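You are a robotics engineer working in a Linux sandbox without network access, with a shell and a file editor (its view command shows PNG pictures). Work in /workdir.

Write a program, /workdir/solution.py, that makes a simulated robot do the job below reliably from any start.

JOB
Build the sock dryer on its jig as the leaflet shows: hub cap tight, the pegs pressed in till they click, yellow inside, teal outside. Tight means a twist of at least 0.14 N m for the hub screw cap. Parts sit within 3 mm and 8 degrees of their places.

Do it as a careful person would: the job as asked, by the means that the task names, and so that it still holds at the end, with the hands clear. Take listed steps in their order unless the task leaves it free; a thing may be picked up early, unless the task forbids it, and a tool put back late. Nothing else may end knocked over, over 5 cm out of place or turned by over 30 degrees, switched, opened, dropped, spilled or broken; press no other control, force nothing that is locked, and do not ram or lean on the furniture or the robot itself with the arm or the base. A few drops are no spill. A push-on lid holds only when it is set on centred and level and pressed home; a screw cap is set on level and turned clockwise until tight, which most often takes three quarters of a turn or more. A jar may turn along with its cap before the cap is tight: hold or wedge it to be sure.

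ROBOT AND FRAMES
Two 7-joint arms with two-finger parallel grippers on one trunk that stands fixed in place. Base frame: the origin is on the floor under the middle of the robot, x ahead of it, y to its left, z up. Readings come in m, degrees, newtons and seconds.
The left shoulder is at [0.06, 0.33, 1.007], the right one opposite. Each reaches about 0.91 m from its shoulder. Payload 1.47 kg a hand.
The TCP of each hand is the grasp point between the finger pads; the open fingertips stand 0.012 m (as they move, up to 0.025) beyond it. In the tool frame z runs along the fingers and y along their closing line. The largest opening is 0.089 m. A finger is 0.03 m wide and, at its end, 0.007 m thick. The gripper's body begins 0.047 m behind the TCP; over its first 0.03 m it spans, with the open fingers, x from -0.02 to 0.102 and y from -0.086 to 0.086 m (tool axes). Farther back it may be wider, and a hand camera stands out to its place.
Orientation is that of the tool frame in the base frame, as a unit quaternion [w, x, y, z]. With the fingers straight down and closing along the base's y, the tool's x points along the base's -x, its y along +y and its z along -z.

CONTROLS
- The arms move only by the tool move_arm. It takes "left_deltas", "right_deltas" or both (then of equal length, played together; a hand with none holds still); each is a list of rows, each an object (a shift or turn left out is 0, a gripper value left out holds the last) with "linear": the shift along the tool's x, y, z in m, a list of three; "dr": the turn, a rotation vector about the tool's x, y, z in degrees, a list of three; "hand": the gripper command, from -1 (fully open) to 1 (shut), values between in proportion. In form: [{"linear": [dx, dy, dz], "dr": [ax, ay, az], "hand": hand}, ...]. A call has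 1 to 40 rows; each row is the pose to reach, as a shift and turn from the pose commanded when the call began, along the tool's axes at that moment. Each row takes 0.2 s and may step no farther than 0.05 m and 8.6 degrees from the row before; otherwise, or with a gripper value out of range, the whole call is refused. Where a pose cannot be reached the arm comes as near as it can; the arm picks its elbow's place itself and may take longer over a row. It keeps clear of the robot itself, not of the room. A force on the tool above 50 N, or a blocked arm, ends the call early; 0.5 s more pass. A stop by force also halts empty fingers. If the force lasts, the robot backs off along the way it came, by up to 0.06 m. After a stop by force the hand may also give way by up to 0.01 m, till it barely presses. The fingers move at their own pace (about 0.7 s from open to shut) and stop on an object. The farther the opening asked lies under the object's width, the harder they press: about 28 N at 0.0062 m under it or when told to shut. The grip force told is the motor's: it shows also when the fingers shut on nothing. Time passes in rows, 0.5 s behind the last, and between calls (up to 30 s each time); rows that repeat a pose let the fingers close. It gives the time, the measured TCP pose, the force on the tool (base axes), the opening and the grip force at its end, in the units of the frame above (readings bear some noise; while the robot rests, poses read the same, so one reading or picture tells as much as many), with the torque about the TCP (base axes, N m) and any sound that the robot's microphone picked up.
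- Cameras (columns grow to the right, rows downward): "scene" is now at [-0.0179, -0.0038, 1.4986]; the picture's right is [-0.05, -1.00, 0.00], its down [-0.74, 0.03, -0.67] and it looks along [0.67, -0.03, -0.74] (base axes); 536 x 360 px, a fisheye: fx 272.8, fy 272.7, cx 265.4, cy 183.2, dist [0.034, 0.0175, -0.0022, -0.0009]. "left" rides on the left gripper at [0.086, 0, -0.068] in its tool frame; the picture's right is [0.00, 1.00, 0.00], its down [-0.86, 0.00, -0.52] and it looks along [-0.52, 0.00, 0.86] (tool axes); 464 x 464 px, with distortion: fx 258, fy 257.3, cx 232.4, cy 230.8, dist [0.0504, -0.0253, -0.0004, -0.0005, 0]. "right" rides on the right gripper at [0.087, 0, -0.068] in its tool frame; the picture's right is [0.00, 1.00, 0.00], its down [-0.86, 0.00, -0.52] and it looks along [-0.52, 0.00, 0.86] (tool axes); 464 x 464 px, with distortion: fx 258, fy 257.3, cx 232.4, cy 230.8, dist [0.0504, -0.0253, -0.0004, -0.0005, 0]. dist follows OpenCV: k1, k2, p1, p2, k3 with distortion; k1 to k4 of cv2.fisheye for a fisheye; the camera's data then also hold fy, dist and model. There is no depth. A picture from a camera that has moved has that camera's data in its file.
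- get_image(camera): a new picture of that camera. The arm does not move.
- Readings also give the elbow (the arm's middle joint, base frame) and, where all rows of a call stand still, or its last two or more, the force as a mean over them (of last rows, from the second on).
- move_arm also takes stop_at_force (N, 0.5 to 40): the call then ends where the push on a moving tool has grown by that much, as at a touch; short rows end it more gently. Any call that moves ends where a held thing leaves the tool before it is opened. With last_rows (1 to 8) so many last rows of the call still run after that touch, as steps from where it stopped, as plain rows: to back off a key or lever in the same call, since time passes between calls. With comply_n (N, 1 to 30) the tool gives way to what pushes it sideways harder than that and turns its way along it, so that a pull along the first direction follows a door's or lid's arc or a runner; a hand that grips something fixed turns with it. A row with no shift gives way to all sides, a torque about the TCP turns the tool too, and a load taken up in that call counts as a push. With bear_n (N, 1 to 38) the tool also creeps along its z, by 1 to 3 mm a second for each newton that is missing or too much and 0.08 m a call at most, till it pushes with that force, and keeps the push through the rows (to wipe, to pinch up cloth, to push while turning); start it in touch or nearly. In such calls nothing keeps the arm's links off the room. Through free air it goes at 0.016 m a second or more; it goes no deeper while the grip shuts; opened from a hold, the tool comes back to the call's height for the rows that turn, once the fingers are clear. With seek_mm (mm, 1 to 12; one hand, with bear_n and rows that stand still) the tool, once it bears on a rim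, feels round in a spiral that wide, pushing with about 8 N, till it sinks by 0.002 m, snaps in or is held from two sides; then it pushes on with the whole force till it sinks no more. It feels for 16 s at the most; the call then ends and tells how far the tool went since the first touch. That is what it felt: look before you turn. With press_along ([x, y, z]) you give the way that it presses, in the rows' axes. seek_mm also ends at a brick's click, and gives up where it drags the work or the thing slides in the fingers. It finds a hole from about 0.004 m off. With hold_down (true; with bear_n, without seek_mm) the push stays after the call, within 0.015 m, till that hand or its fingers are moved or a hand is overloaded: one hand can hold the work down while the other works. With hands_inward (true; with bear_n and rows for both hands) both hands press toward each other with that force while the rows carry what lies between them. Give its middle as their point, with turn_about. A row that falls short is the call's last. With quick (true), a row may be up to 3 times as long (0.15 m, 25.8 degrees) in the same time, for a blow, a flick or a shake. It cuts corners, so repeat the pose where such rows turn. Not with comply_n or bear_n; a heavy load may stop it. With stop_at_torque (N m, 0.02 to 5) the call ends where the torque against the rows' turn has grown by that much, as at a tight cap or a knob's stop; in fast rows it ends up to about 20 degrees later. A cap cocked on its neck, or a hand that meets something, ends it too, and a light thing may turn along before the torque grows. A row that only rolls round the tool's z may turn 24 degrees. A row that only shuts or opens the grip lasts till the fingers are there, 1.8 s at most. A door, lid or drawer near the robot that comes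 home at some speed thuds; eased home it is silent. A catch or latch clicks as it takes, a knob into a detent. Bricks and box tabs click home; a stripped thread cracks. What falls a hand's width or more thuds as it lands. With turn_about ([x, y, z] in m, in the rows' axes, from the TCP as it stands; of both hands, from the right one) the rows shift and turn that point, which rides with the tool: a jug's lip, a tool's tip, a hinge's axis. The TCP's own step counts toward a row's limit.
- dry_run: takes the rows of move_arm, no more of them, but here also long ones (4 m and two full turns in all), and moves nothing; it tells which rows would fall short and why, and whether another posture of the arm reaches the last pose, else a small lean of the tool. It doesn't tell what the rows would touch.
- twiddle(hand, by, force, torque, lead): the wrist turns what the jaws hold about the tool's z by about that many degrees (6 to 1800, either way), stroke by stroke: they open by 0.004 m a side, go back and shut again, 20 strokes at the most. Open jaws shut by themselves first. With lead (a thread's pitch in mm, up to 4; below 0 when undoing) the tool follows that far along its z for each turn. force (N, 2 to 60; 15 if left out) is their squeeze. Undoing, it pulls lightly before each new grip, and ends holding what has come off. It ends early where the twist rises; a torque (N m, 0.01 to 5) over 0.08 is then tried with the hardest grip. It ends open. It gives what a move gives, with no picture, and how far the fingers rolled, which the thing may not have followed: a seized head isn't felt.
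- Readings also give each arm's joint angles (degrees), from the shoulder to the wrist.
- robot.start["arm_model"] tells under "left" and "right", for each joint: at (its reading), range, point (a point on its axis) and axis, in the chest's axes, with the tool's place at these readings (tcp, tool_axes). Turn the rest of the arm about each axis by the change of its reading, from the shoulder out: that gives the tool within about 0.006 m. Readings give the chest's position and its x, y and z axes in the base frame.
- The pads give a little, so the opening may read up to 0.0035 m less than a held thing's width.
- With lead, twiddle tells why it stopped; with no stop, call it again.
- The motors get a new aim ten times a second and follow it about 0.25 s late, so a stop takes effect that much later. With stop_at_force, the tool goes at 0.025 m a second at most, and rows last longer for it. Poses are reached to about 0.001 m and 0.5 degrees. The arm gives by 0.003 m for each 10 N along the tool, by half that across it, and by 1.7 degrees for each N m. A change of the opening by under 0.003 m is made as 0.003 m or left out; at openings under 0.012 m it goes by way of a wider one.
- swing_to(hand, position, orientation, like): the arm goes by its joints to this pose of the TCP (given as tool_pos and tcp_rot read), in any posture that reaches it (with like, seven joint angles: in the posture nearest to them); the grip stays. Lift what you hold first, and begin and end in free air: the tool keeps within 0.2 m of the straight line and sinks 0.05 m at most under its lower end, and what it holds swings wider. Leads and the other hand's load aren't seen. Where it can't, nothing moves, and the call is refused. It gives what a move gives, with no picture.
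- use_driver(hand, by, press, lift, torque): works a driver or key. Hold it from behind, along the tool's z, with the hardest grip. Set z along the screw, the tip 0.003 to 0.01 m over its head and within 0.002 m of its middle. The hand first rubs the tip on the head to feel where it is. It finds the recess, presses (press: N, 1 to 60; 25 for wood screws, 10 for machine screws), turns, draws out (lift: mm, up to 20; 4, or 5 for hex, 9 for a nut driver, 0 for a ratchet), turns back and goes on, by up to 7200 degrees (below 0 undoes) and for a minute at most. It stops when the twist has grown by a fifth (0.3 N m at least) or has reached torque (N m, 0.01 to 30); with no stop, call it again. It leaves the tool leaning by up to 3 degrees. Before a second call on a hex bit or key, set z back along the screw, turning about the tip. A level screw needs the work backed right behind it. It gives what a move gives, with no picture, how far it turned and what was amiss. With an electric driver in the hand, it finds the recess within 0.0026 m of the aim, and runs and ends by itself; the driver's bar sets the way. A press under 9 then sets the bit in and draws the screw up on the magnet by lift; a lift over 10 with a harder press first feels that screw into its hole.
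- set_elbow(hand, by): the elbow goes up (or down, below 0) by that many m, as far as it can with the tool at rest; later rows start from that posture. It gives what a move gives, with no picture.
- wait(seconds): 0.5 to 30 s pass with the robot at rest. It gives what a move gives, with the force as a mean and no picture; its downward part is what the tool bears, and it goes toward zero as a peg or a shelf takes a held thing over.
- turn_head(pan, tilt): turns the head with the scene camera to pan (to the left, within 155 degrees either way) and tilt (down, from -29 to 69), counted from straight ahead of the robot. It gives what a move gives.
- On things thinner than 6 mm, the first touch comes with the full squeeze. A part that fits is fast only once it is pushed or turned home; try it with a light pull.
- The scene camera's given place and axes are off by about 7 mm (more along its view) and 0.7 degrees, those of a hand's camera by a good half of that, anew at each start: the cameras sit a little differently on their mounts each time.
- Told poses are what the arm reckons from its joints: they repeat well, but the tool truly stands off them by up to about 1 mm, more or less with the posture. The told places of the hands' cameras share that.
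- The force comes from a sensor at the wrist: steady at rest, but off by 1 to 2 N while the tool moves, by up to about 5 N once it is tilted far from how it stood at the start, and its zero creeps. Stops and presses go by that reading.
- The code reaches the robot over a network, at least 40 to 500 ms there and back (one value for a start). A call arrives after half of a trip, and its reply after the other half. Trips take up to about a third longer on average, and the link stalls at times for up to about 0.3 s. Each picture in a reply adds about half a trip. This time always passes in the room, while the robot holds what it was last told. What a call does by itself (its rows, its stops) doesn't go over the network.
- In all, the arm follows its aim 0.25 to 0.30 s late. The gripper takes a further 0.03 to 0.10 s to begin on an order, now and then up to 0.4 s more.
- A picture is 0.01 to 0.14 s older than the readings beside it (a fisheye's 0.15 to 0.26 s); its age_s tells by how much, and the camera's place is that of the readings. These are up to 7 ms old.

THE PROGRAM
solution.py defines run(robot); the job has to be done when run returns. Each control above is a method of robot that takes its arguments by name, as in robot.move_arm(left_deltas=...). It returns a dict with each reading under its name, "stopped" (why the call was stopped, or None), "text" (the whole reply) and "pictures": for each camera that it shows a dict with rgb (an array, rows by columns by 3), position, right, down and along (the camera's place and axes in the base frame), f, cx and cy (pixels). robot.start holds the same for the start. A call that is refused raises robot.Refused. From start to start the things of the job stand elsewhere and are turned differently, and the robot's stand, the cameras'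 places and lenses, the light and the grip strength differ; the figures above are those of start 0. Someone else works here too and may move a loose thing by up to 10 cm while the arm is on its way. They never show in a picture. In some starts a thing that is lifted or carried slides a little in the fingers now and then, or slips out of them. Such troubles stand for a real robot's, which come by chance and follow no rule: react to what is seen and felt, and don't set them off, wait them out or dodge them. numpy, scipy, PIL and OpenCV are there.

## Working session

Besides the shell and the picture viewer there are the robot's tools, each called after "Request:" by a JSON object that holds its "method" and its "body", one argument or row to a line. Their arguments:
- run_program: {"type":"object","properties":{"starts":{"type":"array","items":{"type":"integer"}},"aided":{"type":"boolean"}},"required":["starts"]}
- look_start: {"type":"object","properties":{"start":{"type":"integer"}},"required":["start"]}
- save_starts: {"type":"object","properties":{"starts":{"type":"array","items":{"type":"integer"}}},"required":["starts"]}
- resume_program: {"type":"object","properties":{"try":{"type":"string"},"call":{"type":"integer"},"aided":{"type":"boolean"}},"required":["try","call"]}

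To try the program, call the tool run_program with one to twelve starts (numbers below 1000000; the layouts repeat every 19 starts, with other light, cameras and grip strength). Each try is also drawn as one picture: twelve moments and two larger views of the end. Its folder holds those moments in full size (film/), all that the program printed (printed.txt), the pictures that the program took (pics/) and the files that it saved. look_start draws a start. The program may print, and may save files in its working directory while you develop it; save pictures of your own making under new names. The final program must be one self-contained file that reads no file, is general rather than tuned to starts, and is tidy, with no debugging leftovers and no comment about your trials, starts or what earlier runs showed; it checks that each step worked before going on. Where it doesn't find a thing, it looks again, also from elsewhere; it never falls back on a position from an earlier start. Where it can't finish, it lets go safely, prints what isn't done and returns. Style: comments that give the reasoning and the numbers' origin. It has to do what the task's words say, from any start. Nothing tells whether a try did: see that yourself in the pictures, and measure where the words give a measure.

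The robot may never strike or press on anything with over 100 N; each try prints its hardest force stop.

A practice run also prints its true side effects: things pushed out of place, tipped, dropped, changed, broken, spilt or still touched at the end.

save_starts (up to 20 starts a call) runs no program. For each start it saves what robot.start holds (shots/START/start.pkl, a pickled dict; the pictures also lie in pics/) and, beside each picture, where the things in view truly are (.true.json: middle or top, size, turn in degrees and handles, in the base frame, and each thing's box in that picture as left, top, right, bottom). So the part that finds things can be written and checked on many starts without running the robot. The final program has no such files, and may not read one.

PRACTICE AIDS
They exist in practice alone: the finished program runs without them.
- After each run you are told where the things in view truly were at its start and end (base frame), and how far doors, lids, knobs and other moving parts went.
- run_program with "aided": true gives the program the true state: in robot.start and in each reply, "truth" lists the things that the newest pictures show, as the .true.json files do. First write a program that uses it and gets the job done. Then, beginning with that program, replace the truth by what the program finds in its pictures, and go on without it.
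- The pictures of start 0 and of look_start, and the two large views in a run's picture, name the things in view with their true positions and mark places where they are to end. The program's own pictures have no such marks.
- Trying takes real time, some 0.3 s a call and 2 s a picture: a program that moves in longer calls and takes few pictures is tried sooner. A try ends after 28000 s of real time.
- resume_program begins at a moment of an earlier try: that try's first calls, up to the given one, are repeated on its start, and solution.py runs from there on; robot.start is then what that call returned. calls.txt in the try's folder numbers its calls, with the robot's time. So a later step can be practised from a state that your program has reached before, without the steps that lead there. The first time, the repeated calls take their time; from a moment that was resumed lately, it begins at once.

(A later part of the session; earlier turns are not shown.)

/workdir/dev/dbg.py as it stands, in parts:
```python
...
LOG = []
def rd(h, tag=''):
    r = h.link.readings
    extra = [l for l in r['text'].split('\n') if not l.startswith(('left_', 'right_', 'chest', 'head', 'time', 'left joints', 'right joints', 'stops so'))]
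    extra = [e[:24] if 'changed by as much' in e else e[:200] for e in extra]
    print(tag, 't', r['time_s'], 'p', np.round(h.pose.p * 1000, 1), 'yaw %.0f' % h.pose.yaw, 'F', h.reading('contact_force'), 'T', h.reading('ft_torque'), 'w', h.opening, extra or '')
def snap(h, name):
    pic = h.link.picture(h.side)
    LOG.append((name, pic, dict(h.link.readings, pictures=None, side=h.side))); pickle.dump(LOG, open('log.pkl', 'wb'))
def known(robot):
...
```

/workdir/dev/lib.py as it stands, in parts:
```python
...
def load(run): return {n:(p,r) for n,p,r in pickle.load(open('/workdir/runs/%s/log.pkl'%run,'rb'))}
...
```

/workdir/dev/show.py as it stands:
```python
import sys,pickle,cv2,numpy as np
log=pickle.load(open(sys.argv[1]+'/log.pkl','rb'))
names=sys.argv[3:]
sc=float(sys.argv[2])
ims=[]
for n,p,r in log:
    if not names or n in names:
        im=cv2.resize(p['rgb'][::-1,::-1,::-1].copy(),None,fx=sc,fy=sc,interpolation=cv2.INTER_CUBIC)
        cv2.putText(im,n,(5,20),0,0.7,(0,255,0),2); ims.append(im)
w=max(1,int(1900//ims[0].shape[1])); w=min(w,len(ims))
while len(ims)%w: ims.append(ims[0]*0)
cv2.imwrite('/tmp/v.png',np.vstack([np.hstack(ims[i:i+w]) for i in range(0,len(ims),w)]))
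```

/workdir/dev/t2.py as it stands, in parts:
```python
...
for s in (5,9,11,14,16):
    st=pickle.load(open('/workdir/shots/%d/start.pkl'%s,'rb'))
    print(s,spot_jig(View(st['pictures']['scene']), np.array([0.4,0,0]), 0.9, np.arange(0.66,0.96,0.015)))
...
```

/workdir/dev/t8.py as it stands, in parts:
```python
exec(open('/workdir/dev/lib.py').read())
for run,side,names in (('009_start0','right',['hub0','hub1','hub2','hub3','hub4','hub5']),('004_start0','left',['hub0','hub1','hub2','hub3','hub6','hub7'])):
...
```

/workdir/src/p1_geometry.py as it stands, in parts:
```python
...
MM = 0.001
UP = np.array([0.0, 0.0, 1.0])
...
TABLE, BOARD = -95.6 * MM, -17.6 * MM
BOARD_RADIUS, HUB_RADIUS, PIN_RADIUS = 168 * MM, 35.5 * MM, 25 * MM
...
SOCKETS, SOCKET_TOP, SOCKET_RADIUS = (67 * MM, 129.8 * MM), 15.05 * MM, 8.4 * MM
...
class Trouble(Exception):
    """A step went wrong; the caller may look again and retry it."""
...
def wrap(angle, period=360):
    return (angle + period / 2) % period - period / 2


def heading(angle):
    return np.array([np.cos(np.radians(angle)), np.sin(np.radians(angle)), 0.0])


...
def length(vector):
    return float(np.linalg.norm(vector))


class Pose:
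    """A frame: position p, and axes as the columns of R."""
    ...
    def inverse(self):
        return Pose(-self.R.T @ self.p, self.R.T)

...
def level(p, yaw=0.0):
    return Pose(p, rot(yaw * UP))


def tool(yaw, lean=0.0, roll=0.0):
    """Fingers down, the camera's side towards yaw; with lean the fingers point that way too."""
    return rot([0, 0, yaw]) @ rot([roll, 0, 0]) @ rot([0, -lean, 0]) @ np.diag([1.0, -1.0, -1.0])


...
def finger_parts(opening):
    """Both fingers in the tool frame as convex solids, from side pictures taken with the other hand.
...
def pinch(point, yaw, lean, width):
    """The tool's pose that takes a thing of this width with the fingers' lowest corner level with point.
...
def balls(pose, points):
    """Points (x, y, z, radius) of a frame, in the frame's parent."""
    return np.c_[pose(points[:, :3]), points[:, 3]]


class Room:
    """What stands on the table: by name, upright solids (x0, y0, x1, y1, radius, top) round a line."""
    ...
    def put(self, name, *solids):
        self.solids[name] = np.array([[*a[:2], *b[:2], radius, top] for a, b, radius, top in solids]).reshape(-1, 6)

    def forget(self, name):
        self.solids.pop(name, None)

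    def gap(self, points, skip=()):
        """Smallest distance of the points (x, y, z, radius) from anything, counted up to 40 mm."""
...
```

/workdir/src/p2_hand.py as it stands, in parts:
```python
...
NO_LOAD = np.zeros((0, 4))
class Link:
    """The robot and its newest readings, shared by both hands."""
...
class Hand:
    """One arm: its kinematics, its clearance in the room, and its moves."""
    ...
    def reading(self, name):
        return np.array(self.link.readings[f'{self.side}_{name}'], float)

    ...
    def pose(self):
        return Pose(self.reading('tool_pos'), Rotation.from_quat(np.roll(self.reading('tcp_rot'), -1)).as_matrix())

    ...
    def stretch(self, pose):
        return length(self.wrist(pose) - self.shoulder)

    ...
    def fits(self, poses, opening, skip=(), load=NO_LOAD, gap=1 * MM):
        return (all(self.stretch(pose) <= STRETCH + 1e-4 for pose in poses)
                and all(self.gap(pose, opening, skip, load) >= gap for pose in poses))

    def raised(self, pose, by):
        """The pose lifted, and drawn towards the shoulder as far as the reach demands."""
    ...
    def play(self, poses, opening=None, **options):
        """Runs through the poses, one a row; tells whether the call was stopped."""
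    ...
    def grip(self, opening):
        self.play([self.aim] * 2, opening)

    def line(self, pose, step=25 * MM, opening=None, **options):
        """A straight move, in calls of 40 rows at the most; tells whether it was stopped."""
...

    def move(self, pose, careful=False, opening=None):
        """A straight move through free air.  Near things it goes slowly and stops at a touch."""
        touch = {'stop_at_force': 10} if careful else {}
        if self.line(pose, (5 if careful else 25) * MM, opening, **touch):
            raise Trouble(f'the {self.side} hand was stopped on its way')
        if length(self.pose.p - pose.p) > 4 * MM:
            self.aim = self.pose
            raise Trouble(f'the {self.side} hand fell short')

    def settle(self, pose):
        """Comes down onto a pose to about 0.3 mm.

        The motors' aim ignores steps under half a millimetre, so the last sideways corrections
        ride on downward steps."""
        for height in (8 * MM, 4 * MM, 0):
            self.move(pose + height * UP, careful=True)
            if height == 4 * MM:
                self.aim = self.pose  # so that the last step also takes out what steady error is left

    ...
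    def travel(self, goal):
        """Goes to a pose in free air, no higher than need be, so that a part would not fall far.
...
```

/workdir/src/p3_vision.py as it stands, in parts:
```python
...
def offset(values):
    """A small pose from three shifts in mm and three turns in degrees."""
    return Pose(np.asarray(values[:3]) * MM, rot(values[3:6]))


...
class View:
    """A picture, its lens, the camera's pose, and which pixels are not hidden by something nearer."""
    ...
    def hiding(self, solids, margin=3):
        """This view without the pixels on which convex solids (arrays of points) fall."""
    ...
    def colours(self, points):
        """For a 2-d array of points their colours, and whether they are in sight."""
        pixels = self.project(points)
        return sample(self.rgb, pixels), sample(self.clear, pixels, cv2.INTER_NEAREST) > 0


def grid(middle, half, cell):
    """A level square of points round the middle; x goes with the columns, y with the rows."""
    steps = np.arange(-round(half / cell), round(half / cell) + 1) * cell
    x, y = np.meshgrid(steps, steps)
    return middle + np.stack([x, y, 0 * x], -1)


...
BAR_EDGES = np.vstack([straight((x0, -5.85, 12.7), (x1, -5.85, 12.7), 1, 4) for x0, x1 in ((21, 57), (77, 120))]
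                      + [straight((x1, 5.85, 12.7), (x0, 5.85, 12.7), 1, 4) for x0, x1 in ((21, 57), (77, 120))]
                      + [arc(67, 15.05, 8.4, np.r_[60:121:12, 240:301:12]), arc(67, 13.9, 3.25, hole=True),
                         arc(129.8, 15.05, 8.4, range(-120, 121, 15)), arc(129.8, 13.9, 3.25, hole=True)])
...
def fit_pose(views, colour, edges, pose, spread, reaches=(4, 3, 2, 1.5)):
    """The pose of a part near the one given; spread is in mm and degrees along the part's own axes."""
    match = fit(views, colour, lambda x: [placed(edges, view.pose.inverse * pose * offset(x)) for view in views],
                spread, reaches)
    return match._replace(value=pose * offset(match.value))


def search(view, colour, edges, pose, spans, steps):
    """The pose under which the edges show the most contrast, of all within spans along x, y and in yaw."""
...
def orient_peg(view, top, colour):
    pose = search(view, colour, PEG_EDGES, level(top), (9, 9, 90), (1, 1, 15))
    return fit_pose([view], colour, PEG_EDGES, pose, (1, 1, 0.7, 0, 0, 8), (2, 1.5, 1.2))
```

```bash
cd /workdir && cat > dev/e12.py <<'EOF'
def run(robot):
    H, room, L, R = known(robot)
    room.put('cap', (H, H, 0.03, H[2] + 0.002), (H, H, 0.016, H[2] + 0.018))
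    mount = offset([1.9, 2.7, 2.3, -.15, .58, -0.05]); white = np.array([240., 218, 187])
    def look(name):
        snap(R, name); T = R.pose
        return View(LOG[-1][1], mount, white).hiding([T(q[:, :3]) for q in finger_parts(R.opening)])
    def push(pose, force):
        R.line(pose, 0.001, stop_at_force=force)
    jobs = [((.604, -.228), 'yellow', 210, 0, 30, 10, 0.03), ((.604, -.27), 'yellow', 330, 0, -30, 42, 0.024), ((.604, -.312), 'yellow', 270, 0, 90, 15, 0.03),
            ((.712, -.228), 'teal', 330, 1, -30, 60, 0.021)]
    for k, (xy, colour, slot, s, yaw, lean, depth) in enumerate(jobs):
        top = np.r_[xy, 0.8]; name = ('peg', *xy)
        g = pinch(top - depth * UP, 0, lean, 0.012); R.grip(0.024)
        print('fits', R.fits([g], 0.024, [name]), R.gap(g, 0.024, [name]))
        R.travel(g + (depth + 0.02) * UP)
        m = orient_peg(look('above%d' % k), top, colour); print('peg', m.value.p, wrap(m.value.yaw, 180), m.score, m.seen)
        peg = level(np.r_[m.value.p[:2], 0.8]); g = pinch(peg.p - depth * UP, 0, lean, 0.012)
        R.settle(g + (depth + 0.002) * UP); R.move(g, True); R.grip(0); rd(R, 'grip'); look('grip%d' % k)
        held = R.pose.inverse * peg; room.forget(name)
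        R.move(g + 0.015 * UP, True); rd(R, 'lift'); R.move(R.raised(g, 0.075))
        R.load = balls(held, np.array([[0, 0, -z, 0.008] for z in np.arange(0.005, 0.06, 0.005)]))
        arm = level(H + BOARD * UP + PIN_RADIUS * heading(slot), slot)
        def seat(arm): return level(arm([SOCKETS[s], 0, 0.0139 + 0.055]), yaw + wrap(arm.yaw - slot)) * held.inverse
        t = seat(arm); print('stretch', R.stretch(t), R.stretch(t + 0.03 * UP))
        R.travel(R.raised(t + -0.03 * heading(yaw), 0.04 if s == 0 else 0.07))
        v = look('hover%d' % k); m = fit_pose([v], 'white', BAR_EDGES, search(v, 'white', BAR_EDGES, arm, (3, 8, 4), (1, 1, 1)), (2, 2, 1, 0, 0, 3))
        print('arm', (m.value.p - arm.p) * 1000, m.value.yaw - slot, m.score, m.seen)
        t = seat(m.value); print('goal', t.p * 1000)
        R.move(R.raised(t, 0.025)); R.settle(t + 0.013 * UP); look('near%d' % k)
        push(t + -0.002 * UP, 4); rd(R, 'touch'); look('touch%d' % k)
        for force in (8, 16, 24, 32):
            R.play([R.aim] * 5, bear_n=force, press_along=(t.R.T @ -UP).tolist()); rd(R, 'bear%d' % force)
            if 'click' in R.link.readings['text']: break
        look('in%d' % k)
        R.grip(0.024); rd(R, 'open'); R.load = NO_LOAD; R.move(R.raised(R.pose, 0.04)); look('after%d' % k)
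        room.put(('in', k), (m.value([SOCKETS[s], 0, 0]), m.value([SOCKETS[s], 0, 0]), 0.009, H[2] + 0.052))
    R.travel(Pose([0.4, -0.45, 1.0], tool(-20)))
EOF
cat src/p1_geometry.py src/p2_hand.py src/p3_vision.py dev/dbg.py dev/e12.py > solution.py
```

```text
(no output)
```

Request:
{"method": "resume_program", "body": {
  "try": "011_start0",
  "call": 208
}}

```text
start 0: the program crashed; ended at 492 s after 27 calls; force stops 0; side effects: none; picture: runs/013_start0/film.png
truly, at the start (base frame, m): sock dryer arm middle [0.555, 0.327, 0.739], turned 78.0 degrees; sock dryer arm middle [0.614, 0.26, 0.739], turned 85.0 degrees; sock dryer arm middle [0.663, 0.357, 0.739], turned 92.0 degrees; sock dryer arm middle [0.729, 0.306, 0.739], turned 90.0 degrees; sock dryer arm middle [0.775, 0.288, 0.739], turned 86.0 degrees; sock dryer arm middle [0.831, 0.285, 0.739], turned 77.0 degrees; yellow sock peg middle [0.604, -0.228, 0.767], turned 0.0 degrees; teal sock peg middle [0.712, -0.228, 0.767], turned 0.0 degrees; yellow sock peg middle [0.604, -0.27, 0.767], turned 0.0 degrees; teal sock peg middle [0.712, -0.27, 0.767], turned 0.0 degrees; yellow sock peg middle [0.604, -0.312, 0.767], turned 0.0 degrees; teal sock peg middle [0.712, -0.312, 0.767], turned 0.0 degrees; yellow sock peg middle [0.658, -0.228, 0.767], turned 0.0 degrees; teal sock peg middle [0.766, -0.228, 0.767], turned 0.0 degrees; yellow sock peg middle [0.658, -0.27, 0.767], turned 0.0 degrees; teal sock peg middle [0.766, -0.27, 0.767], turned 0.0 degrees
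truly, at the end (base frame, m): sock dryer arm middle [0.788, -0.016, 0.817], turned -31.0 degrees; sock dryer arm middle [0.612, 0.261, 0.739], turned 84.0 degrees; sock dryer arm middle [0.71, -0.06, 0.817], turned -90.0 degrees; sock dryer arm middle [0.634, -0.014, 0.817], turned -150.0 degrees; sock dryer arm middle [0.633, 0.074, 0.817], turned 150.0 degrees; sock dryer arm middle [0.794, 0.285, 0.739], turned 80.0 degrees; yellow sock peg middle [0.632, -0.015, 0.846], turned 30.0 degrees; teal sock peg middle [0.712, -0.228, 0.767], turned 0.0 degrees; yellow sock peg middle [0.604, -0.27, 0.767], turned 0.0 degrees; teal sock peg middle [0.712, -0.27, 0.767], turned 0.0 degrees; yellow sock peg middle [0.604, -0.312, 0.767], turned 0.0 degrees; teal sock peg middle [0.712, -0.312, 0.767], turned 0.0 degrees; yellow sock peg middle [0.658, -0.228, 0.767], turned 0.0 degrees; yellow sock peg middle [0.658, -0.27, 0.767], turned 0.0 degrees; teal sock peg middle [0.766, -0.27, 0.767], turned 0.0 degrees; yellow sock peg middle [0.658, -0.312, 0.767], turned 0.0 degrees
fits True 0.008566530750184768
peg [ 0.605  -0.2269  0.8002] 0.12279209620865572 0.8076923076923077 1.0
grip t 461.6 p [ 605.7 -227.   796.3] yaw 0 F [ 0.4 -1.   0.3] T [0.05 0.04 0.  ] w 0.0119 
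lift t 464.2 p [ 605.3 -226.9  812.2] yaw 0 F [ 0.4 -0.4  0. ] T [0.06 0.05 0.  ] w 0.0119 
stretch 0.5441532874689412 0.5502165814394352
arm [-0.8768 -1.937  -0.0987] -360.13108007702726 0.7209302325581395 0.9052631578947369
goal [630.6068 -15.3834 872.4013]
touch t 478.2 p [630.5 -15.3 882.5] yaw 30 F [ 0.  -0.5  0.8] T [0.03 0.02 0.  ] w 0.0119 ['stopped in row 8 (right ']
bear8 t 481.0 p [631.3 -14.9 881.5] yaw 30 F [-1.  -0.5  8.2] T [-0.02  0.11  0.  ] w 0.0119 
bear16 t 483.0 p [631.8 -14.9 878.9] yaw 30 F [-4.4 -2.4 15.9] T [-0.15  0.32 -0.01] w 0.0119 
bear24 t 485.1 p [633.  -14.2 874. ] yaw 30 F [-4.4 -3.2 18.8] T [-0.16  0.35  0.  ] w 0.0119 ['heard: snap']
bear32 t 487.1 p [633.5 -13.9 873.8] yaw 30 F [-9.4 -5.7 31. ] T [-0.2   0.44  0.01] w 0.0119 
open t 490.2 p [633.5 -14.2 874. ] yaw 30 F [ 0.  -0.2  0.1] T [ 0.02  0.   -0.02] w 0.0241 
Traceback (most recent call last):
  File "solution.py", line 839, in run
    R.grip(0.024); rd(R, 'open'); R.load = NO_LOAD; R.move(R.raised(R.pose, 0.04)); look('after%d' % k)
                                                    ~~~~~~^^^^^^^^^^^^^^^^^^^^^^^^
  File "solution.py", line 377, in move
    raise Trouble(f'the {self.side} hand fell short')
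<run_path>.Trouble: the right hand fell short
```

```bash
cd /workdir && ls runs/013_start0 runs/013_start0/pics; tail -16 runs/013_start0/calls.txt; python3 - <<'EOF'
import pickle
L=pickle.load(open('runs/013_start0/log.pkl','rb'))
for n,p,r in L:
    if n in('touch0','in0'): print(n); print(r['text'])
EOF
python3 dev/show.py runs/013_start0 1 above0 grip0 hover0 near0 touch0 in0
```

```text
runs/013_start0:
calls.txt
film
film.png
log.pkl
pics
printed.txt
solution.py

runs/013_start0/pics:
254_right.json
254_right.png
261_right.json
261_right.png
265_right.json
265_right.png
270_right.json
270_right.png
272_right.json
272_right.png
278_right.json
278_right.png
220 468.2 s swing_to
221 468.8 s get_image
222 471.4 s move_arm
223 472.6 s move_arm
224 473.8 s move_arm
225 475.0 s move_arm
226 475.5 s get_image
227 478.2 s move_arm
228 478.7 s get_image
229 481.0 s move_arm
230 483.0 s move_arm
231 485.1 s move_arm
232 487.1 s move_arm
233 487.5 s get_image
234 490.2 s move_arm
235 491.8 s move_arm
touch0
time_s: 478.2
left_tool_pos: [0.3501, 0.5006, 0.9996]
left_tcp_rot: [0.0, 0.966, 0.257, 0.0]
left_contact_force: [0.3, -0.2, -0.3]
left_ft_torque: [0.03, 0.05, 0.01]
left_opening: 0.0439
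left_grip_force: 0.1
left_joint angles: [-30.1, -27.3, -0.3, 137.5, -0.2, 69.9, -0.5]
left_elbow: [-0.0159, 0.2862, 1.2909]
right_tool_pos: [0.6305, -0.0153, 0.8825]
right_tcp_rot: [-0.026, 0.963, 0.256, 0.083]
right_contact_force: [0.0, -0.5, 0.8]
right_ft_torque: [0.03, 0.02, 0.0]
right_opening: 0.0119
right_grip_force: 27.9
right_joint angles: [27.8, 32.5, 1.2, 89.1, -0.1, 48.4, -1.1]
right_elbow: [0.2379, -0.2349, 1.2261]
right joints allow a turn about the tool's z of: [200.0, -200.0]
chest position: [-0.0, -0.0, 1.007]
chest axes: [[1.0, 0.0, 0.0], [0.0, 1.0, 0.0], [0.0, 0.0, 1.0]]
head pan, tilt: [-2.6, 48.1]
stopped in row 8 (right hand): the force on the tool changed by as much as was asked; the commanded pose now lies on the row's line, as far along as the tool got
in0
time_s: 487.1
left_tool_pos: [0.3493, 0.5005, 1.0]
left_tcp_rot: [0.0, 0.966, 0.257, 0.001]
left_contact_force: [0.0, 0.0, -0.3]
left_mean force: [0.03, -0.12, -0.26]
left_ft_torque: [0.0, 0.0, 0.01]
left_opening: 0.0439
left_grip_force: 0.2
left_joint angles: [-30.1, -27.3, -0.3, 137.5, -0.2, 69.9, -0.5]
left_elbow: [-0.0159, 0.2862, 1.2909]
right_tool_pos: [0.6335, -0.0139, 0.8738]
right_tcp_rot: [-0.027, 0.962, 0.256, 0.092]
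right_contact_force: [-9.4, -5.7, 31.0]
right_mean force: [-9.35, -5.67, 28.82]
right_ft_torque: [-0.2, 0.44, 0.01]
right_opening: 0.0119
right_grip_force: 27.9
right_joint angles: [27.7, 33.3, 1.3, 89.7, -0.2, 46.1, -1.1]
right_elbow: [0.2412, -0.234, 1.2231]
right joints allow a turn about the tool's z of: [200.0, -200.0]
chest position: [-0.0008, -0.0001, 1.007]
chest axes: [[1.0, 0.0, 0.0009], [0.0, 1.0, 0.0001], [-0.0009, -0.0001, 1.0]]
head pan, tilt: [-2.6, 48.1]
```

View /tmp/v.png

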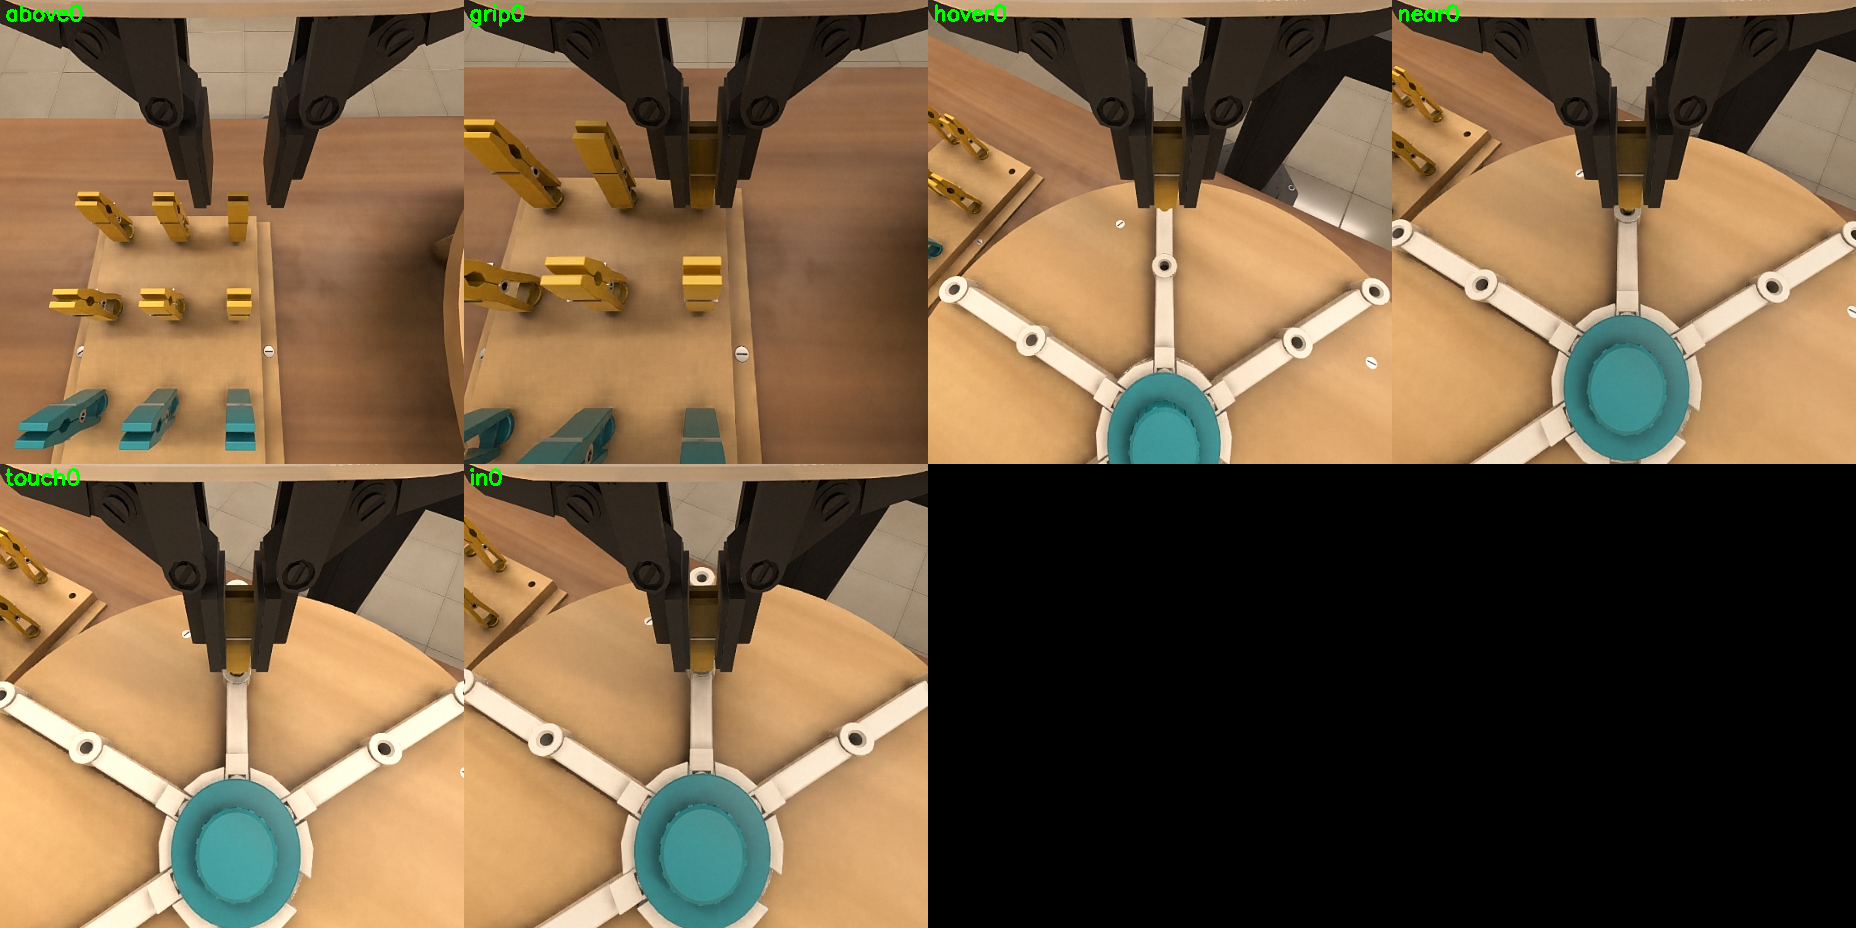

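```bash
cd /workdir
python3 - <<'EOF'
s=open('src/p2_hand.py').read()
old=s[s.index("    def move(self"):s.index("    def settle")]
new='''    def move(self, pose, careful=False, opening=None):
        """A straight move through free air.  Near things it goes slowly and stops at a touch."""
        touch = {'stop_at_force': 10} if careful else {}
        for _ in range(2):  # after a push the aim may be off at first
            if self.line(pose, (5 if careful else 25) * MM, opening, **touch):
                raise Trouble(f'the {self.side} hand was stopped on its way')
            if length(self.pose.p - pose.p) < 2 * MM:
                return
            self.aim = self.pose
        if length(self.pose.p - pose.p) > 4 * MM:
            raise Trouble(f'the {self.side} hand fell short')

'''
s=s.replace(old,new)
open('src/p2_hand.py','w').write(s)
e=open('dev/e12.py').read()
old=e[e.index("        for force in (8"):e.index("        look('in%d'")]
new='''        for i in range(14):
            now = R.pose; miss = (t.p - now.p) * [1, 1, 0]
            R.play([Pose(R.aim.p + miss - 0.002 * UP, t.R @ now.R.T @ R.aim.R)]); rd(R, 'p')
            if 'snap' in R.link.readings['text'] or R.reading('contact_force')[2] > 38: break
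        R.play([R.pose]); rd(R, 'relax')
        if k == 2:
            for a in (3, 0):
                pin = level(m.value.p); R.play([pin * level([0, 0, 0], a) * pin.inverse * Pose(np.r_[t.p[:2], R.aim.p[2]], t.R)] * 2); rd(R, 'swing'); look('swing%d' % a)
'''
e=e.replace(old,new).replace("0.0139 + 0.055","0.01505 + 0.055")
open('dev/e12.py','w').write(e)
d=open('dev/dbg.py').read()
d=d.replace("print(tag, 't', r['time_s'], 'p'","print(tag, 'p'").replace("'w', h.opening, extra or '')","h.opening, extra or '')")
open('dev/dbg.py','w').write(d)
EOF
cat src/p1_geometry.py src/p2_hand.py src/p3_vision.py dev/dbg.py dev/e12.py > solution.py
```

```text
(no output)
```

Request:
{"method": "resume_program", "body": {
  "try": "011_start0",
  "call": 208
}}

```text
start 0: the program ran to its end; ended at 685 s after 167 calls; force stops 0; side effects: none; picture: runs/014_start0/film.png
truly, at the start (base frame, m): sock dryer arm middle [0.555, 0.327, 0.739], turned 78.0 degrees; sock dryer arm middle [0.614, 0.26, 0.739], turned 85.0 degrees; sock dryer arm middle [0.663, 0.357, 0.739], turned 92.0 degrees; sock dryer arm middle [0.729, 0.306, 0.739], turned 90.0 degrees; sock dryer arm middle [0.775, 0.288, 0.739], turned 86.0 degrees; sock dryer arm middle [0.831, 0.285, 0.739], turned 77.0 degrees; yellow sock peg middle [0.604, -0.228, 0.767], turned 0.0 degrees; teal sock peg middle [0.712, -0.228, 0.767], turned 0.0 degrees; yellow sock peg middle [0.604, -0.27, 0.767], turned 0.0 degrees; teal sock peg middle [0.712, -0.27, 0.767], turned 0.0 degrees; yellow sock peg middle [0.604, -0.312, 0.767], turned 0.0 degrees; teal sock peg middle [0.712, -0.312, 0.767], turned 0.0 degrees; yellow sock peg middle [0.658, -0.228, 0.767], turned 0.0 degrees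; teal sock peg middle [0.766, -0.228, 0.767], turned 0.0 degrees; yellow sock peg middle [0.658, -0.27, 0.767], turned 0.0 degrees; teal sock peg middle [0.766, -0.27, 0.767], turned 0.0 degrees
truly, at the end (base frame, m): sock dryer arm middle [0.791, -0.014, 0.817], turned -27.0 degrees; sock dryer arm middle [0.612, 0.261, 0.739], turned 84.0 degrees; sock dryer arm middle [0.71, -0.061, 0.817], turned -91.0 degrees; sock dryer arm middle [0.632, -0.015, 0.817], turned -151.0 degrees; sock dryer arm middle [0.633, 0.073, 0.817], turned 150.0 degrees; sock dryer arm middle [0.794, 0.285, 0.739], turned 80.0 degrees; yellow sock peg middle [0.63, -0.016, 0.846], turned 29.0 degrees; teal sock peg middle [0.849, -0.044, 0.846], turned -29.0 degrees; yellow sock peg middle [0.792, -0.015, 0.85], turned -28.0 degrees; yellow sock peg middle [0.71, -0.063, 0.85], turned 89.0 degrees; teal sock peg middle [0.712, -0.312, 0.767], turned 0.0 degrees; yellow sock peg middle [0.658, -0.228, 0.767], turned 0.0 degrees; teal sock peg middle [0.766, -0.228, 0.767], turned 0.0 degrees; yellow sock peg middle [0.658, -0.27, 0.767], turned 0.0 degrees; teal sock peg middle [0.766, -0.27, 0.767], turned 0.0 degrees; yellow sock peg middle [0.658, -0.312, 0.767], turned 0.0 degrees
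0.0119 
p p [711.2 -61.9 880.5] yaw 90 F [-0.5 -1.1 15.9] T [0.02 0.07 0.01] 0.0119 
p p [711.1 -61.9 880.3] yaw 90 F [-0.4 -1.4 17.8] T [-0.02  0.11  0.01] 0.0119 
p p [711.1 -62.  880.2] yaw 90 F [ 2.   0.2 17.8] T [ 0.03 -0.06  0.01] 0.0119 
p p [711.1 -61.6 880. ] yaw 90 F [ 0.7 -0.3 20.7] T [0.   0.   0.01] 0.0119 
p p [710.8 -61.7 879.5] yaw 90 F [ 1.3 -0.3 21.8] T [ 0.   -0.01  0.02] 0.0119 
p p [711.  -62.  879.3] yaw 90 F [ 1.5  0.2 24.3] T [ 0.05 -0.03  0.02] 0.0119 
relax p [710.1 -61.8 879.3] yaw 90 F [ 0.4 -0.5  0.2] T [0.05 0.01 0.  ] 0.0119 
swing p [713.2 -61.7 879.3] yaw 93 F [ 0.3 -0.4  0.1] T [0.09 0.03 0.01] 0.0119 
swing p [709.4 -61.4 879.6] yaw 90 F [ 0.4 -0.4 -0.2] T [0.06 0.05 0.01] 0.0119 
open p [709.3 -61.5 879.4] yaw 90 F [ 0.5 -0.3 -0.1] T [0.05 0.06 0.02] 0.0241 
fits True 0.004068645989539242
peg [ 0.7124 -0.2268  0.8001] 0.06279173481972578 0.8846153846153846 1.0
grip p [ 698.4 -226.7  805.2] yaw -0 F [ 0.5 -0.3  0.2] T [0.   0.03 0.03] 0.0119 
lift p [ 698.3 -226.7  819.6] yaw -0 F [ 0.5 -0.5  0.4] T [0.03 0.08 0.05] 0.0119 
stretch 0.6405643333038603 0.6404687095281378
arm [ 2.0345 -3.5467  0.7899] -358.25160028900643 0.5444444444444444 0.9473684210526315
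goal [836.3229 -38.5555 883.3399]
touch p [836.1 -38.4 890.1] yaw -28 F [ 0.5 -0.4  1.2] T [0.03 0.01 0.02] 0.0119 ['stopped in row 13 (right']
p p [837.2 -38.3 890. ] yaw -29 F [0.1 0.  3.3] T [0.04 0.02 0.01] 0.0119 
p p [836.9 -39.  889.9] yaw -29 F [ 0.7 -0.2  4.6] T [ 0.02 -0.03  0.02] 0.0119 
p p [837.1 -38.6 889.7] yaw -28 F [ 1.3 -0.1  5.6] T [ 0.   -0.08  0.  ] 0.0119 
p p [836.4 -39.1 888.4] yaw -29 F [ 1.7 -1.   6.8] T [-0.03 -0.1   0.  ] 0.0119 
p p [836.1 -38.3 888.2] yaw -28 F [ 1.1 -1.4  7.9] T [-0.1  -0.12  0.  ] 0.0119 
p p [836.6 -38.7 887.9] yaw -29 F [-0.5 -1.8  9.6] T [-0.12 -0.02  0.  ] 0.0119 
p p [836.3 -38.  887.4] yaw -28 F [-0.1 -1.  11.3] T [-0.1  -0.04 -0.02] 0.0119 
p p [836.6 -38.2 887.4] yaw -28 F [ 1.1 -0.5 12.2] T [-0.04 -0.13  0.01] 0.0119 
p p [836.5 -38.2 887. ] yaw -29 F [-0.8 -1.2 13.3] T [-0.12 -0.09  0.02] 0.0119 
p p [836.9 -38.4 886.8] yaw -29 F [-0.5 -1.2 15. ] T [-0.12 -0.12  0.01] 0.0119 
p p [836.6 -38.  886.4] yaw -29 F [ 0.2 -0.2 16.5] T [-0.06 -0.16  0.02] 0.0119 
p p [836.2 -38.  882.1] yaw -29 F [ 1.4  0.  14.4] T [-0.08 -0.3   0.03] 0.0119 ['heard: snap']
relax p [836.7 -38.  882.3] yaw -29 F [-0.4 -0.5  2.5] T [-0.04  0.03  0.  ] 0.0119 
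open p [836.8 -38.1 881.6] yaw -29 F [ 0.6 -0.4  0.1] T [0.01 0.02 0.  ] 0.0241
```

```bash
cd /workdir && head -62 runs/014_start0/printed.txt | cut -c1-130; python3 dev/show.py runs/014_start0 1 above1 grip1 hover1 in1 above3 grip3 hover3 in3
```

```text
fits True 0.008566530750184768
peg [ 0.605  -0.2267  0.8003] 0.12591805354345809 0.8076923076923077 1.0
grip p [ 605.5 -226.7  796.7] yaw 0 F [ 0.6 -1.4  0.2] T [-0.03  0.02  0.  ] 0.0119 
lift p [ 604.6 -225.9  812.4] yaw 0 F [ 0.5 -0.3  0.1] T [ 0.04  0.08 -0.01] 0.0119 
stretch 0.5417522710140559 0.5478617070611109
arm [-0.7357 -2.0455  0.0859] -360.36224718709565 0.7558139534883721 0.9052631578947369
goal [630.4113 -15.2604 874.1359]
touch p [630.7 -15.3 882.5] yaw 30 F [0.2 0.1 1. ] T [-0.01  0.   -0.01] 0.0119 ['stopped in row 9 (right ']
p p [630.2 -15.1 882.5] yaw 29 F [ 0.5 -0.4  3.2] T [-0.01  0.02 -0.01] 0.0119 
p p [630.6 -15.1 882.1] yaw 30 F [-0.8 -1.2  5.3] T [0.01 0.06 0.  ] 0.0119 
p p [630.7 -15.5 881.7] yaw 30 F [-0.5 -1.5  6. ] T [-0.07  0.09 -0.01] 0.0119 
p p [630.9 -15.2 881.1] yaw 30 F [-0.7 -1.1  8.2] T [-0.05  0.07 -0.01] 0.0119 
p p [630.5 -15.3 879.6] yaw 30 F [-1.4 -2.   8.9] T [-0.07  0.13 -0.01] 0.0119 
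p p [630.7 -14.9 879.5] yaw 30 F [-1.  -1.5 11.3] T [-0.02  0.05 -0.01] 0.0119 
p p [630.8 -15.2 879.3] yaw 30 F [-2.2 -1.8 13.6] T [-0.04  0.18  0.  ] 0.0119 
p p [630.8 -15.1 879.2] yaw 30 F [-3.  -2.4 15.8] T [-0.12  0.21 -0.01] 0.0119 
p p [630.7 -15.1 879. ] yaw 30 F [-2.3 -2.6 16.7] T [-0.11  0.19  0.01] 0.0119 
p p [631.2 -14.9 878.6] yaw 30 F [-2.1 -2.4 18.5] T [-0.13  0.16  0.  ] 0.0119 
p p [631.  -15.  878.3] yaw 30 F [-2.4 -2.2 20.7] T [-0.11  0.17  0.  ] 0.0119 
p p [630.8 -15.2 874.1] yaw 30 F [ 1.8 -0.5 17.7] T [-0.03  0.03 -0.01] 0.0119 ['heard: snap']
relax p [629.8 -15.3 874.2] yaw 29 F [0.  0.2 1.1] T [0.05 0.02 0.  ] 0.0119 
open p [630.1 -15.5 874.2] yaw 29 F [ 0.2 -0.2  0.3] T [0.03 0.03 0.  ] 0.0241 
fits True 0.00949999999999996
peg [ 0.6043 -0.2688  0.8   ] 0.10867484518479387 0.6153846153846154 1.0
grip p [ 598.4 -268.9  804.5] yaw 0 F [ 0.  -0.9  0.6] T [0.02 0.05 0.03] 0.0119 
lift p [ 598.7 -269.   819.4] yaw 0 F [ 0.6 -0.6  0.1] T [0.05 0.06 0.05] 0.0119 
stretch 0.635181974839842 0.6377062587816249
arm [-0.8211 -2.9646  0.3814] -358.7746235570361 0.9259259259259259 0.8526315789473684
goal [784.9356 -12.7659 882.2314]
touch p [784.5 -12.5 889.6] yaw -28 F [ 0.4 -0.6  0.8] T [0.06 0.01 0.03] 0.0119 ['stopped in row 11 (right']
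p p [784.5 -12.6 889.6] yaw -28 F [-0.4  0.1  2.9] T [0.08 0.02 0.03] 0.0119 
p p [785.7 -12.9 889.6] yaw -29 F [-1.4 -0.6  5. ] T [0.02 0.09 0.  ] 0.0119 
p p [785.7 -13.1 889.3] yaw -28 F [ 0.1 -1.   6.3] T [0.   0.01 0.01] 0.0119 
p p [785.2 -13.3 889.1] yaw -28 F [ 1.6 -0.7  6.5] T [ 0.05 -0.08  0.04] 0.0119 
p p [785.4 -13.2 888.8] yaw -29 F [ 1.  -1.5  8.3] T [-0.02 -0.07  0.02] 0.0119 
p p [785.5 -13.  887.6] yaw -28 F [ 0.7 -2.   9.5] T [-0.05 -0.02  0.  ] 0.0119 
p p [785.3 -12.8 887.5] yaw -28 F [ 0.9 -2.8 10.9] T [-0.11 -0.05  0.01] 0.0119 
p p [785.2 -13.2 887.2] yaw -28 F [ 0.7 -2.8 12.6] T [-0.1  -0.06  0.03] 0.0119 
p p [784.9 -12.8 887. ] yaw -29 F [ 0.9 -3.1 13.6] T [-0.17 -0.11 -0.01] 0.0119 
p p [785.3 -12.5 886.8] yaw -29 F [-0.7 -3.7 15.6] T [-0.19 -0.01  0.  ] 0.0119 
p p [785.1 -12.5 886.3] yaw -28 F [ 0.5 -3.3 17.8] T [-0.14 -0.05  0.  ] 0.0119 
p p [785.2 -12.3 886.1] yaw -29 F [ 0.  -3.5 18.4] T [-0.13 -0.02  0.01] 0.0119 
p p [785.1 -12.4 885.8] yaw -28 F [-0.3 -2.8 19.9] T [-0.11 -0.02  0.02] 0.0119 
p p [785.4 -12.5 885.7] yaw -29 F [ 0.8 -3.  21.5] T [-0.14 -0.11  0.01] 0.0119 
relax p [785.4 -12.6 885.8] yaw -28 F [-0.3 -0.7  0.9] T [ 0.07 -0.01  0.05] 0.0119 
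open p [785.5 -12.6 885.8] yaw -29 F [ 0.  -0.7  0.3] T [ 0.07 -0.01  0.05] 0.0241 
fits True 0.025867384676423286
peg [ 0.6046 -0.3108  0.8   ] -0.11564504597224357 1.0 1.0
grip p [ 605.2 -311.4  797.2] yaw -0 F [ 0.  -0.5  0.5] T [0.09 0.   0.01] 0.0119 
lift p [ 604.8 -311.2  812.7] yaw -0 F [ 0.5 -0.7  0. ] T [0.1  0.06 0.02] 0.0119 
stretch 0.6174212918940001 0.6229953552185167
arm [-0.8718 -2.8128  0.1176] -359.80457679182473 0.6976744186046512 0.9052631578947369
goal [710.5919 -62.015  874.6676]
touch p [710.4 -62.1 883.7] yaw 90 F [ 0.4 -0.7  0.6] T [0.08 0.01 0.01] 0.0119 ['stopped in row 9 (right ']
p p [710.6 -62.  883.8] yaw 90 F [-0.4 -0.8  2.5] T [0.06 0.05 0.02] 0.0119 
p p [710.4 -62.1 883.7] yaw 90 F [ 0.  -1.   4.5] T [0.05 0.05 0.01] 0.0119 
p p [711.2 -61.5 883.1] yaw 90 F [-1.6 -1.1  6.5] T [0.05 0.14 0.01] 0.0119 
p p [710.9 -61.6 882.7] yaw 90 F [-0.6 -0.9  8. ] T [0.   0.14 0.02] 0.0119 
p p [710.9 -62.1 882.4] yaw 90 F [-0.4 -1.6  9.1] T [0.05 0.06 0.01] 0.0119 
p p [710.8 -61.7 880.9] yaw 90 F [-0.1 -0.4 10.3] T [0.03 0.05 0.01] 0.0119 
p p [711.2 -61.6 880.8] yaw 90 F [-0.5 -0.4 11.9] T [0.03 0.08 0.  ] 0.0119 
p p [711.  -62.  880.7] yaw 90 F [ 0.1 -0.8 13.3] T [-0.01  0.04  0.  ] 0.0119 
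```

View /tmp/v.png

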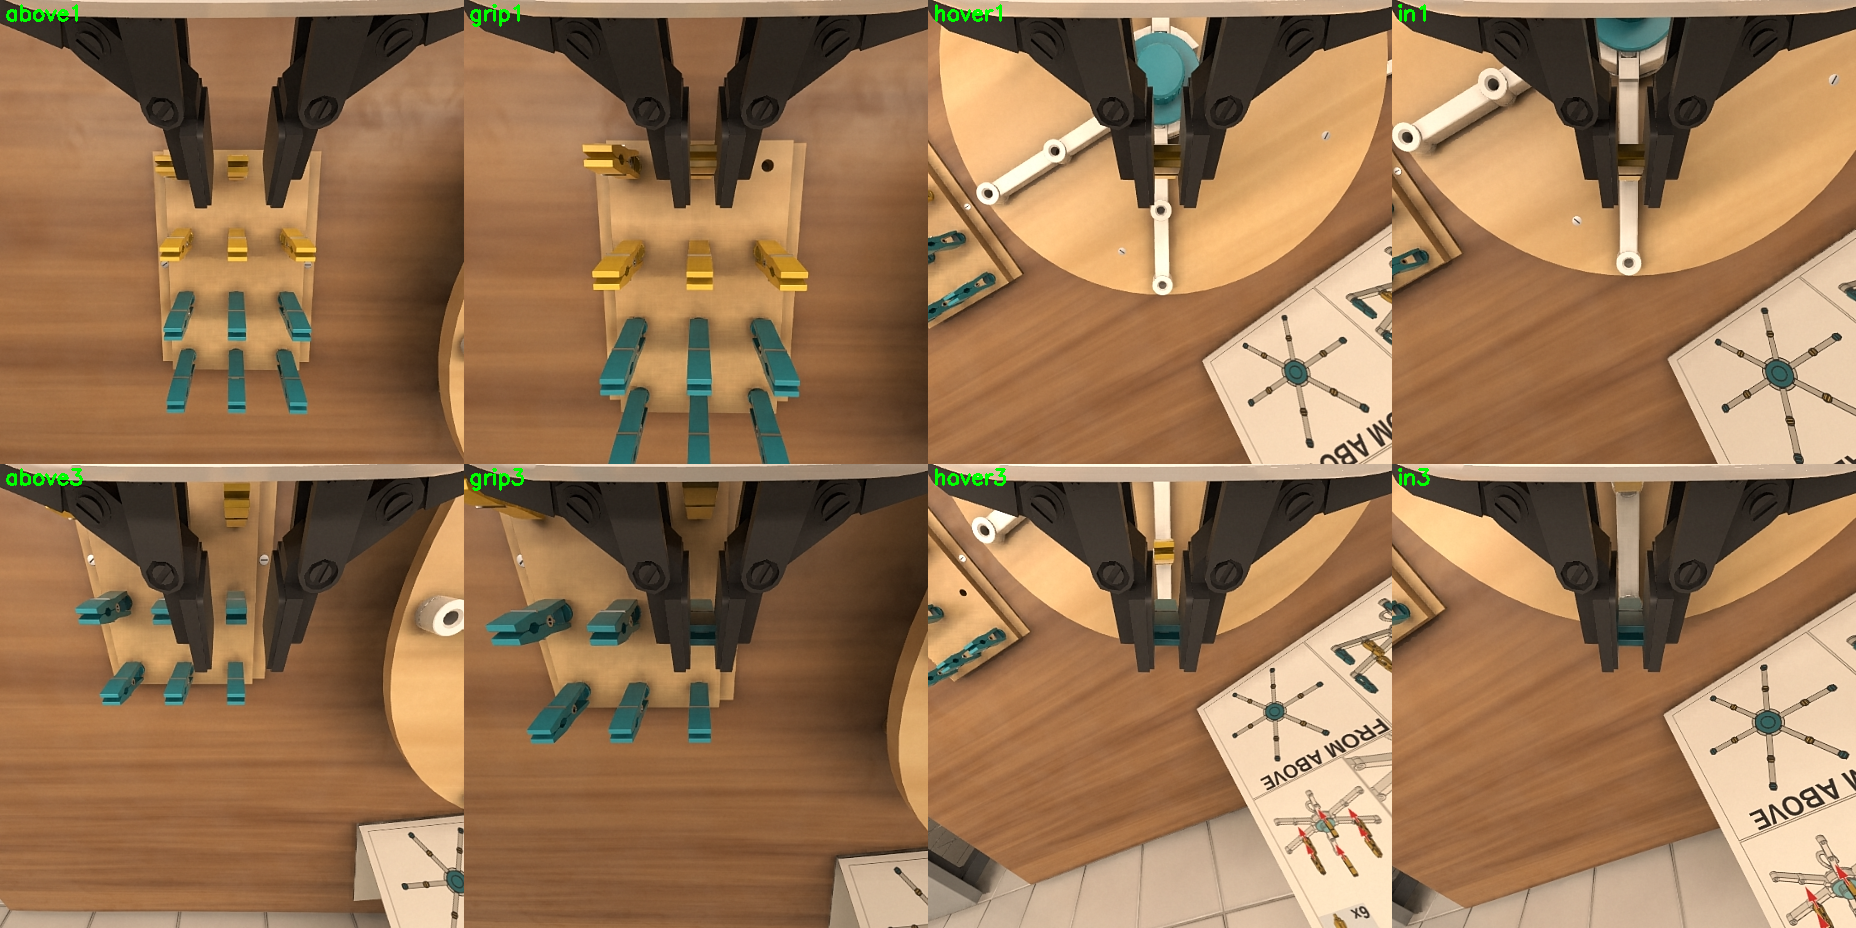

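```bash
cd /workdir
cat >> dev/lib.py <<'EOF'
class FakeRobot:
    class Refused(Exception): pass
    def __init__(s,n): s.start=pickle.load(open('/workdir/shots/%d/start.pkl'%n,'rb'))
EOF
cat > dev/t9.py <<'EOF'
exec(open('/workdir/dev/lib.py').read())
# cap places from the scene pictures, corrected by the hub's apparent place
for s in range(19):
    st=pickle.load(open('/workdir/shots/%d/start.pkl'%s,'rb')); v=View(st['pictures']['scene'])
    W=level([0,0,0],45 if s==6 else 0)
    pts=grid(W([0.88,-0.15,0.742]),0.1,0.002); rgb,seen=v.colours(pts); m=(rgb[...,2]>1.15*rgb[...,0])&(rgb[...,1]>1.15*rgb[...,0])&(W.inverse(pts)[...,1]>-0.235)&(W.inverse(pts)[...,0]<0.95)
    pg=grid(W([0.74,-0.27,0.77]),0.1,0.002)
    print(s, W.inverse(pts[m].mean(0))[:2]*1000 if m.any() else None, m.sum())
H=np.array([.71,.03,.8253]); room=Room(0.73); link=Link(FakeRobot(0)); R=Hand(link,'right',room)
room.put('jig',(H,H,BOARD_RADIUS+0.001,H[2]+BOARD)); room.put('arms',*[(H,H+0.155*heading(a),0.0085,H[2]) for a in range(30,360,60)])
room.put('pegs',*[([x,y],[x,y],0.0085,0.8) for x in (.604,.658,.712,.766) for y in (-.228,-.27,-.312)])
for y in np.arange(-0.10,-0.25,-0.015):
    row=[]
    for x in np.arange(0.82,0.94,0.015):
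        cap=np.array([x,y,0.73]); best=None
        for lean in range(20,62,4):
            for yaw in range(-60,100,5):
                g=pinch(cap+0.004*UP,yaw,lean,0.032)
                if R.fits([g],0.042): best=(yaw,lean); break
            if best: break
        row.append('%4d/%2d'%best if best else '   -   ')
    print('%.3f'%y,' '.join(row))
EOF
python3 dev/t9.py
```

```text
0 [ 854.86 -147.73] 491
1 [ 876.28 -199.66] 604
2 [ 846.01 -183.07] 577
3 [ 903.78 -186.11] 712
4 [ 845.64 -160.57] 374
5 [ 840.01 -159.72] 201
6 [ 833.27 -187.3 ] 574
7 [ 895.19 -169.47] 650
8 [ 805.32 -218.52] 249
9 [ 861.82 -183.31] 866
10 [ 837.33 -167.38] 143
11 [ 815.33 -175.86] 584
12 [ 870.78 -197.45] 619
13 [ 803.46 -178.37] 219
14 [ 836.41 -190.59] 611
15 [ 795.04 -229.64] 56
16 [ 877.32 -144.3 ] 663
17 [ 806.14 -208.79] 665
18 [ 859.69 -167.6 ] 374
-0.100    -       -       -       -       -       -       -       -   
-0.115    -       -       -       -       -       -       -       -   
-0.130    -       -       -       -      50/52   40/52   30/56    -   
-0.145    -       -      60/44   55/48   50/52   25/44   15/52    -   
-0.160   60/24   65/40   45/32   30/32    5/36    0/40    5/48    -   
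-0.175   45/20   35/24   -5/24    0/28  -10/36   -5/40   -5/48    -   
-0.190    0/20  -15/20  -10/24   -5/28    5/32  -10/40    5/44    0/56
-0.205    0/20  -20/20  -15/24  -10/28   -5/32    5/36   -5/44    5/52
-0.220    0/20  -25/20  -20/24  -15/28  -10/32    0/36  -10/44   -5/52
-0.235    0/20  -20/20    0/20   15/28  -10/32   -5/36  -10/44  -10/52
```

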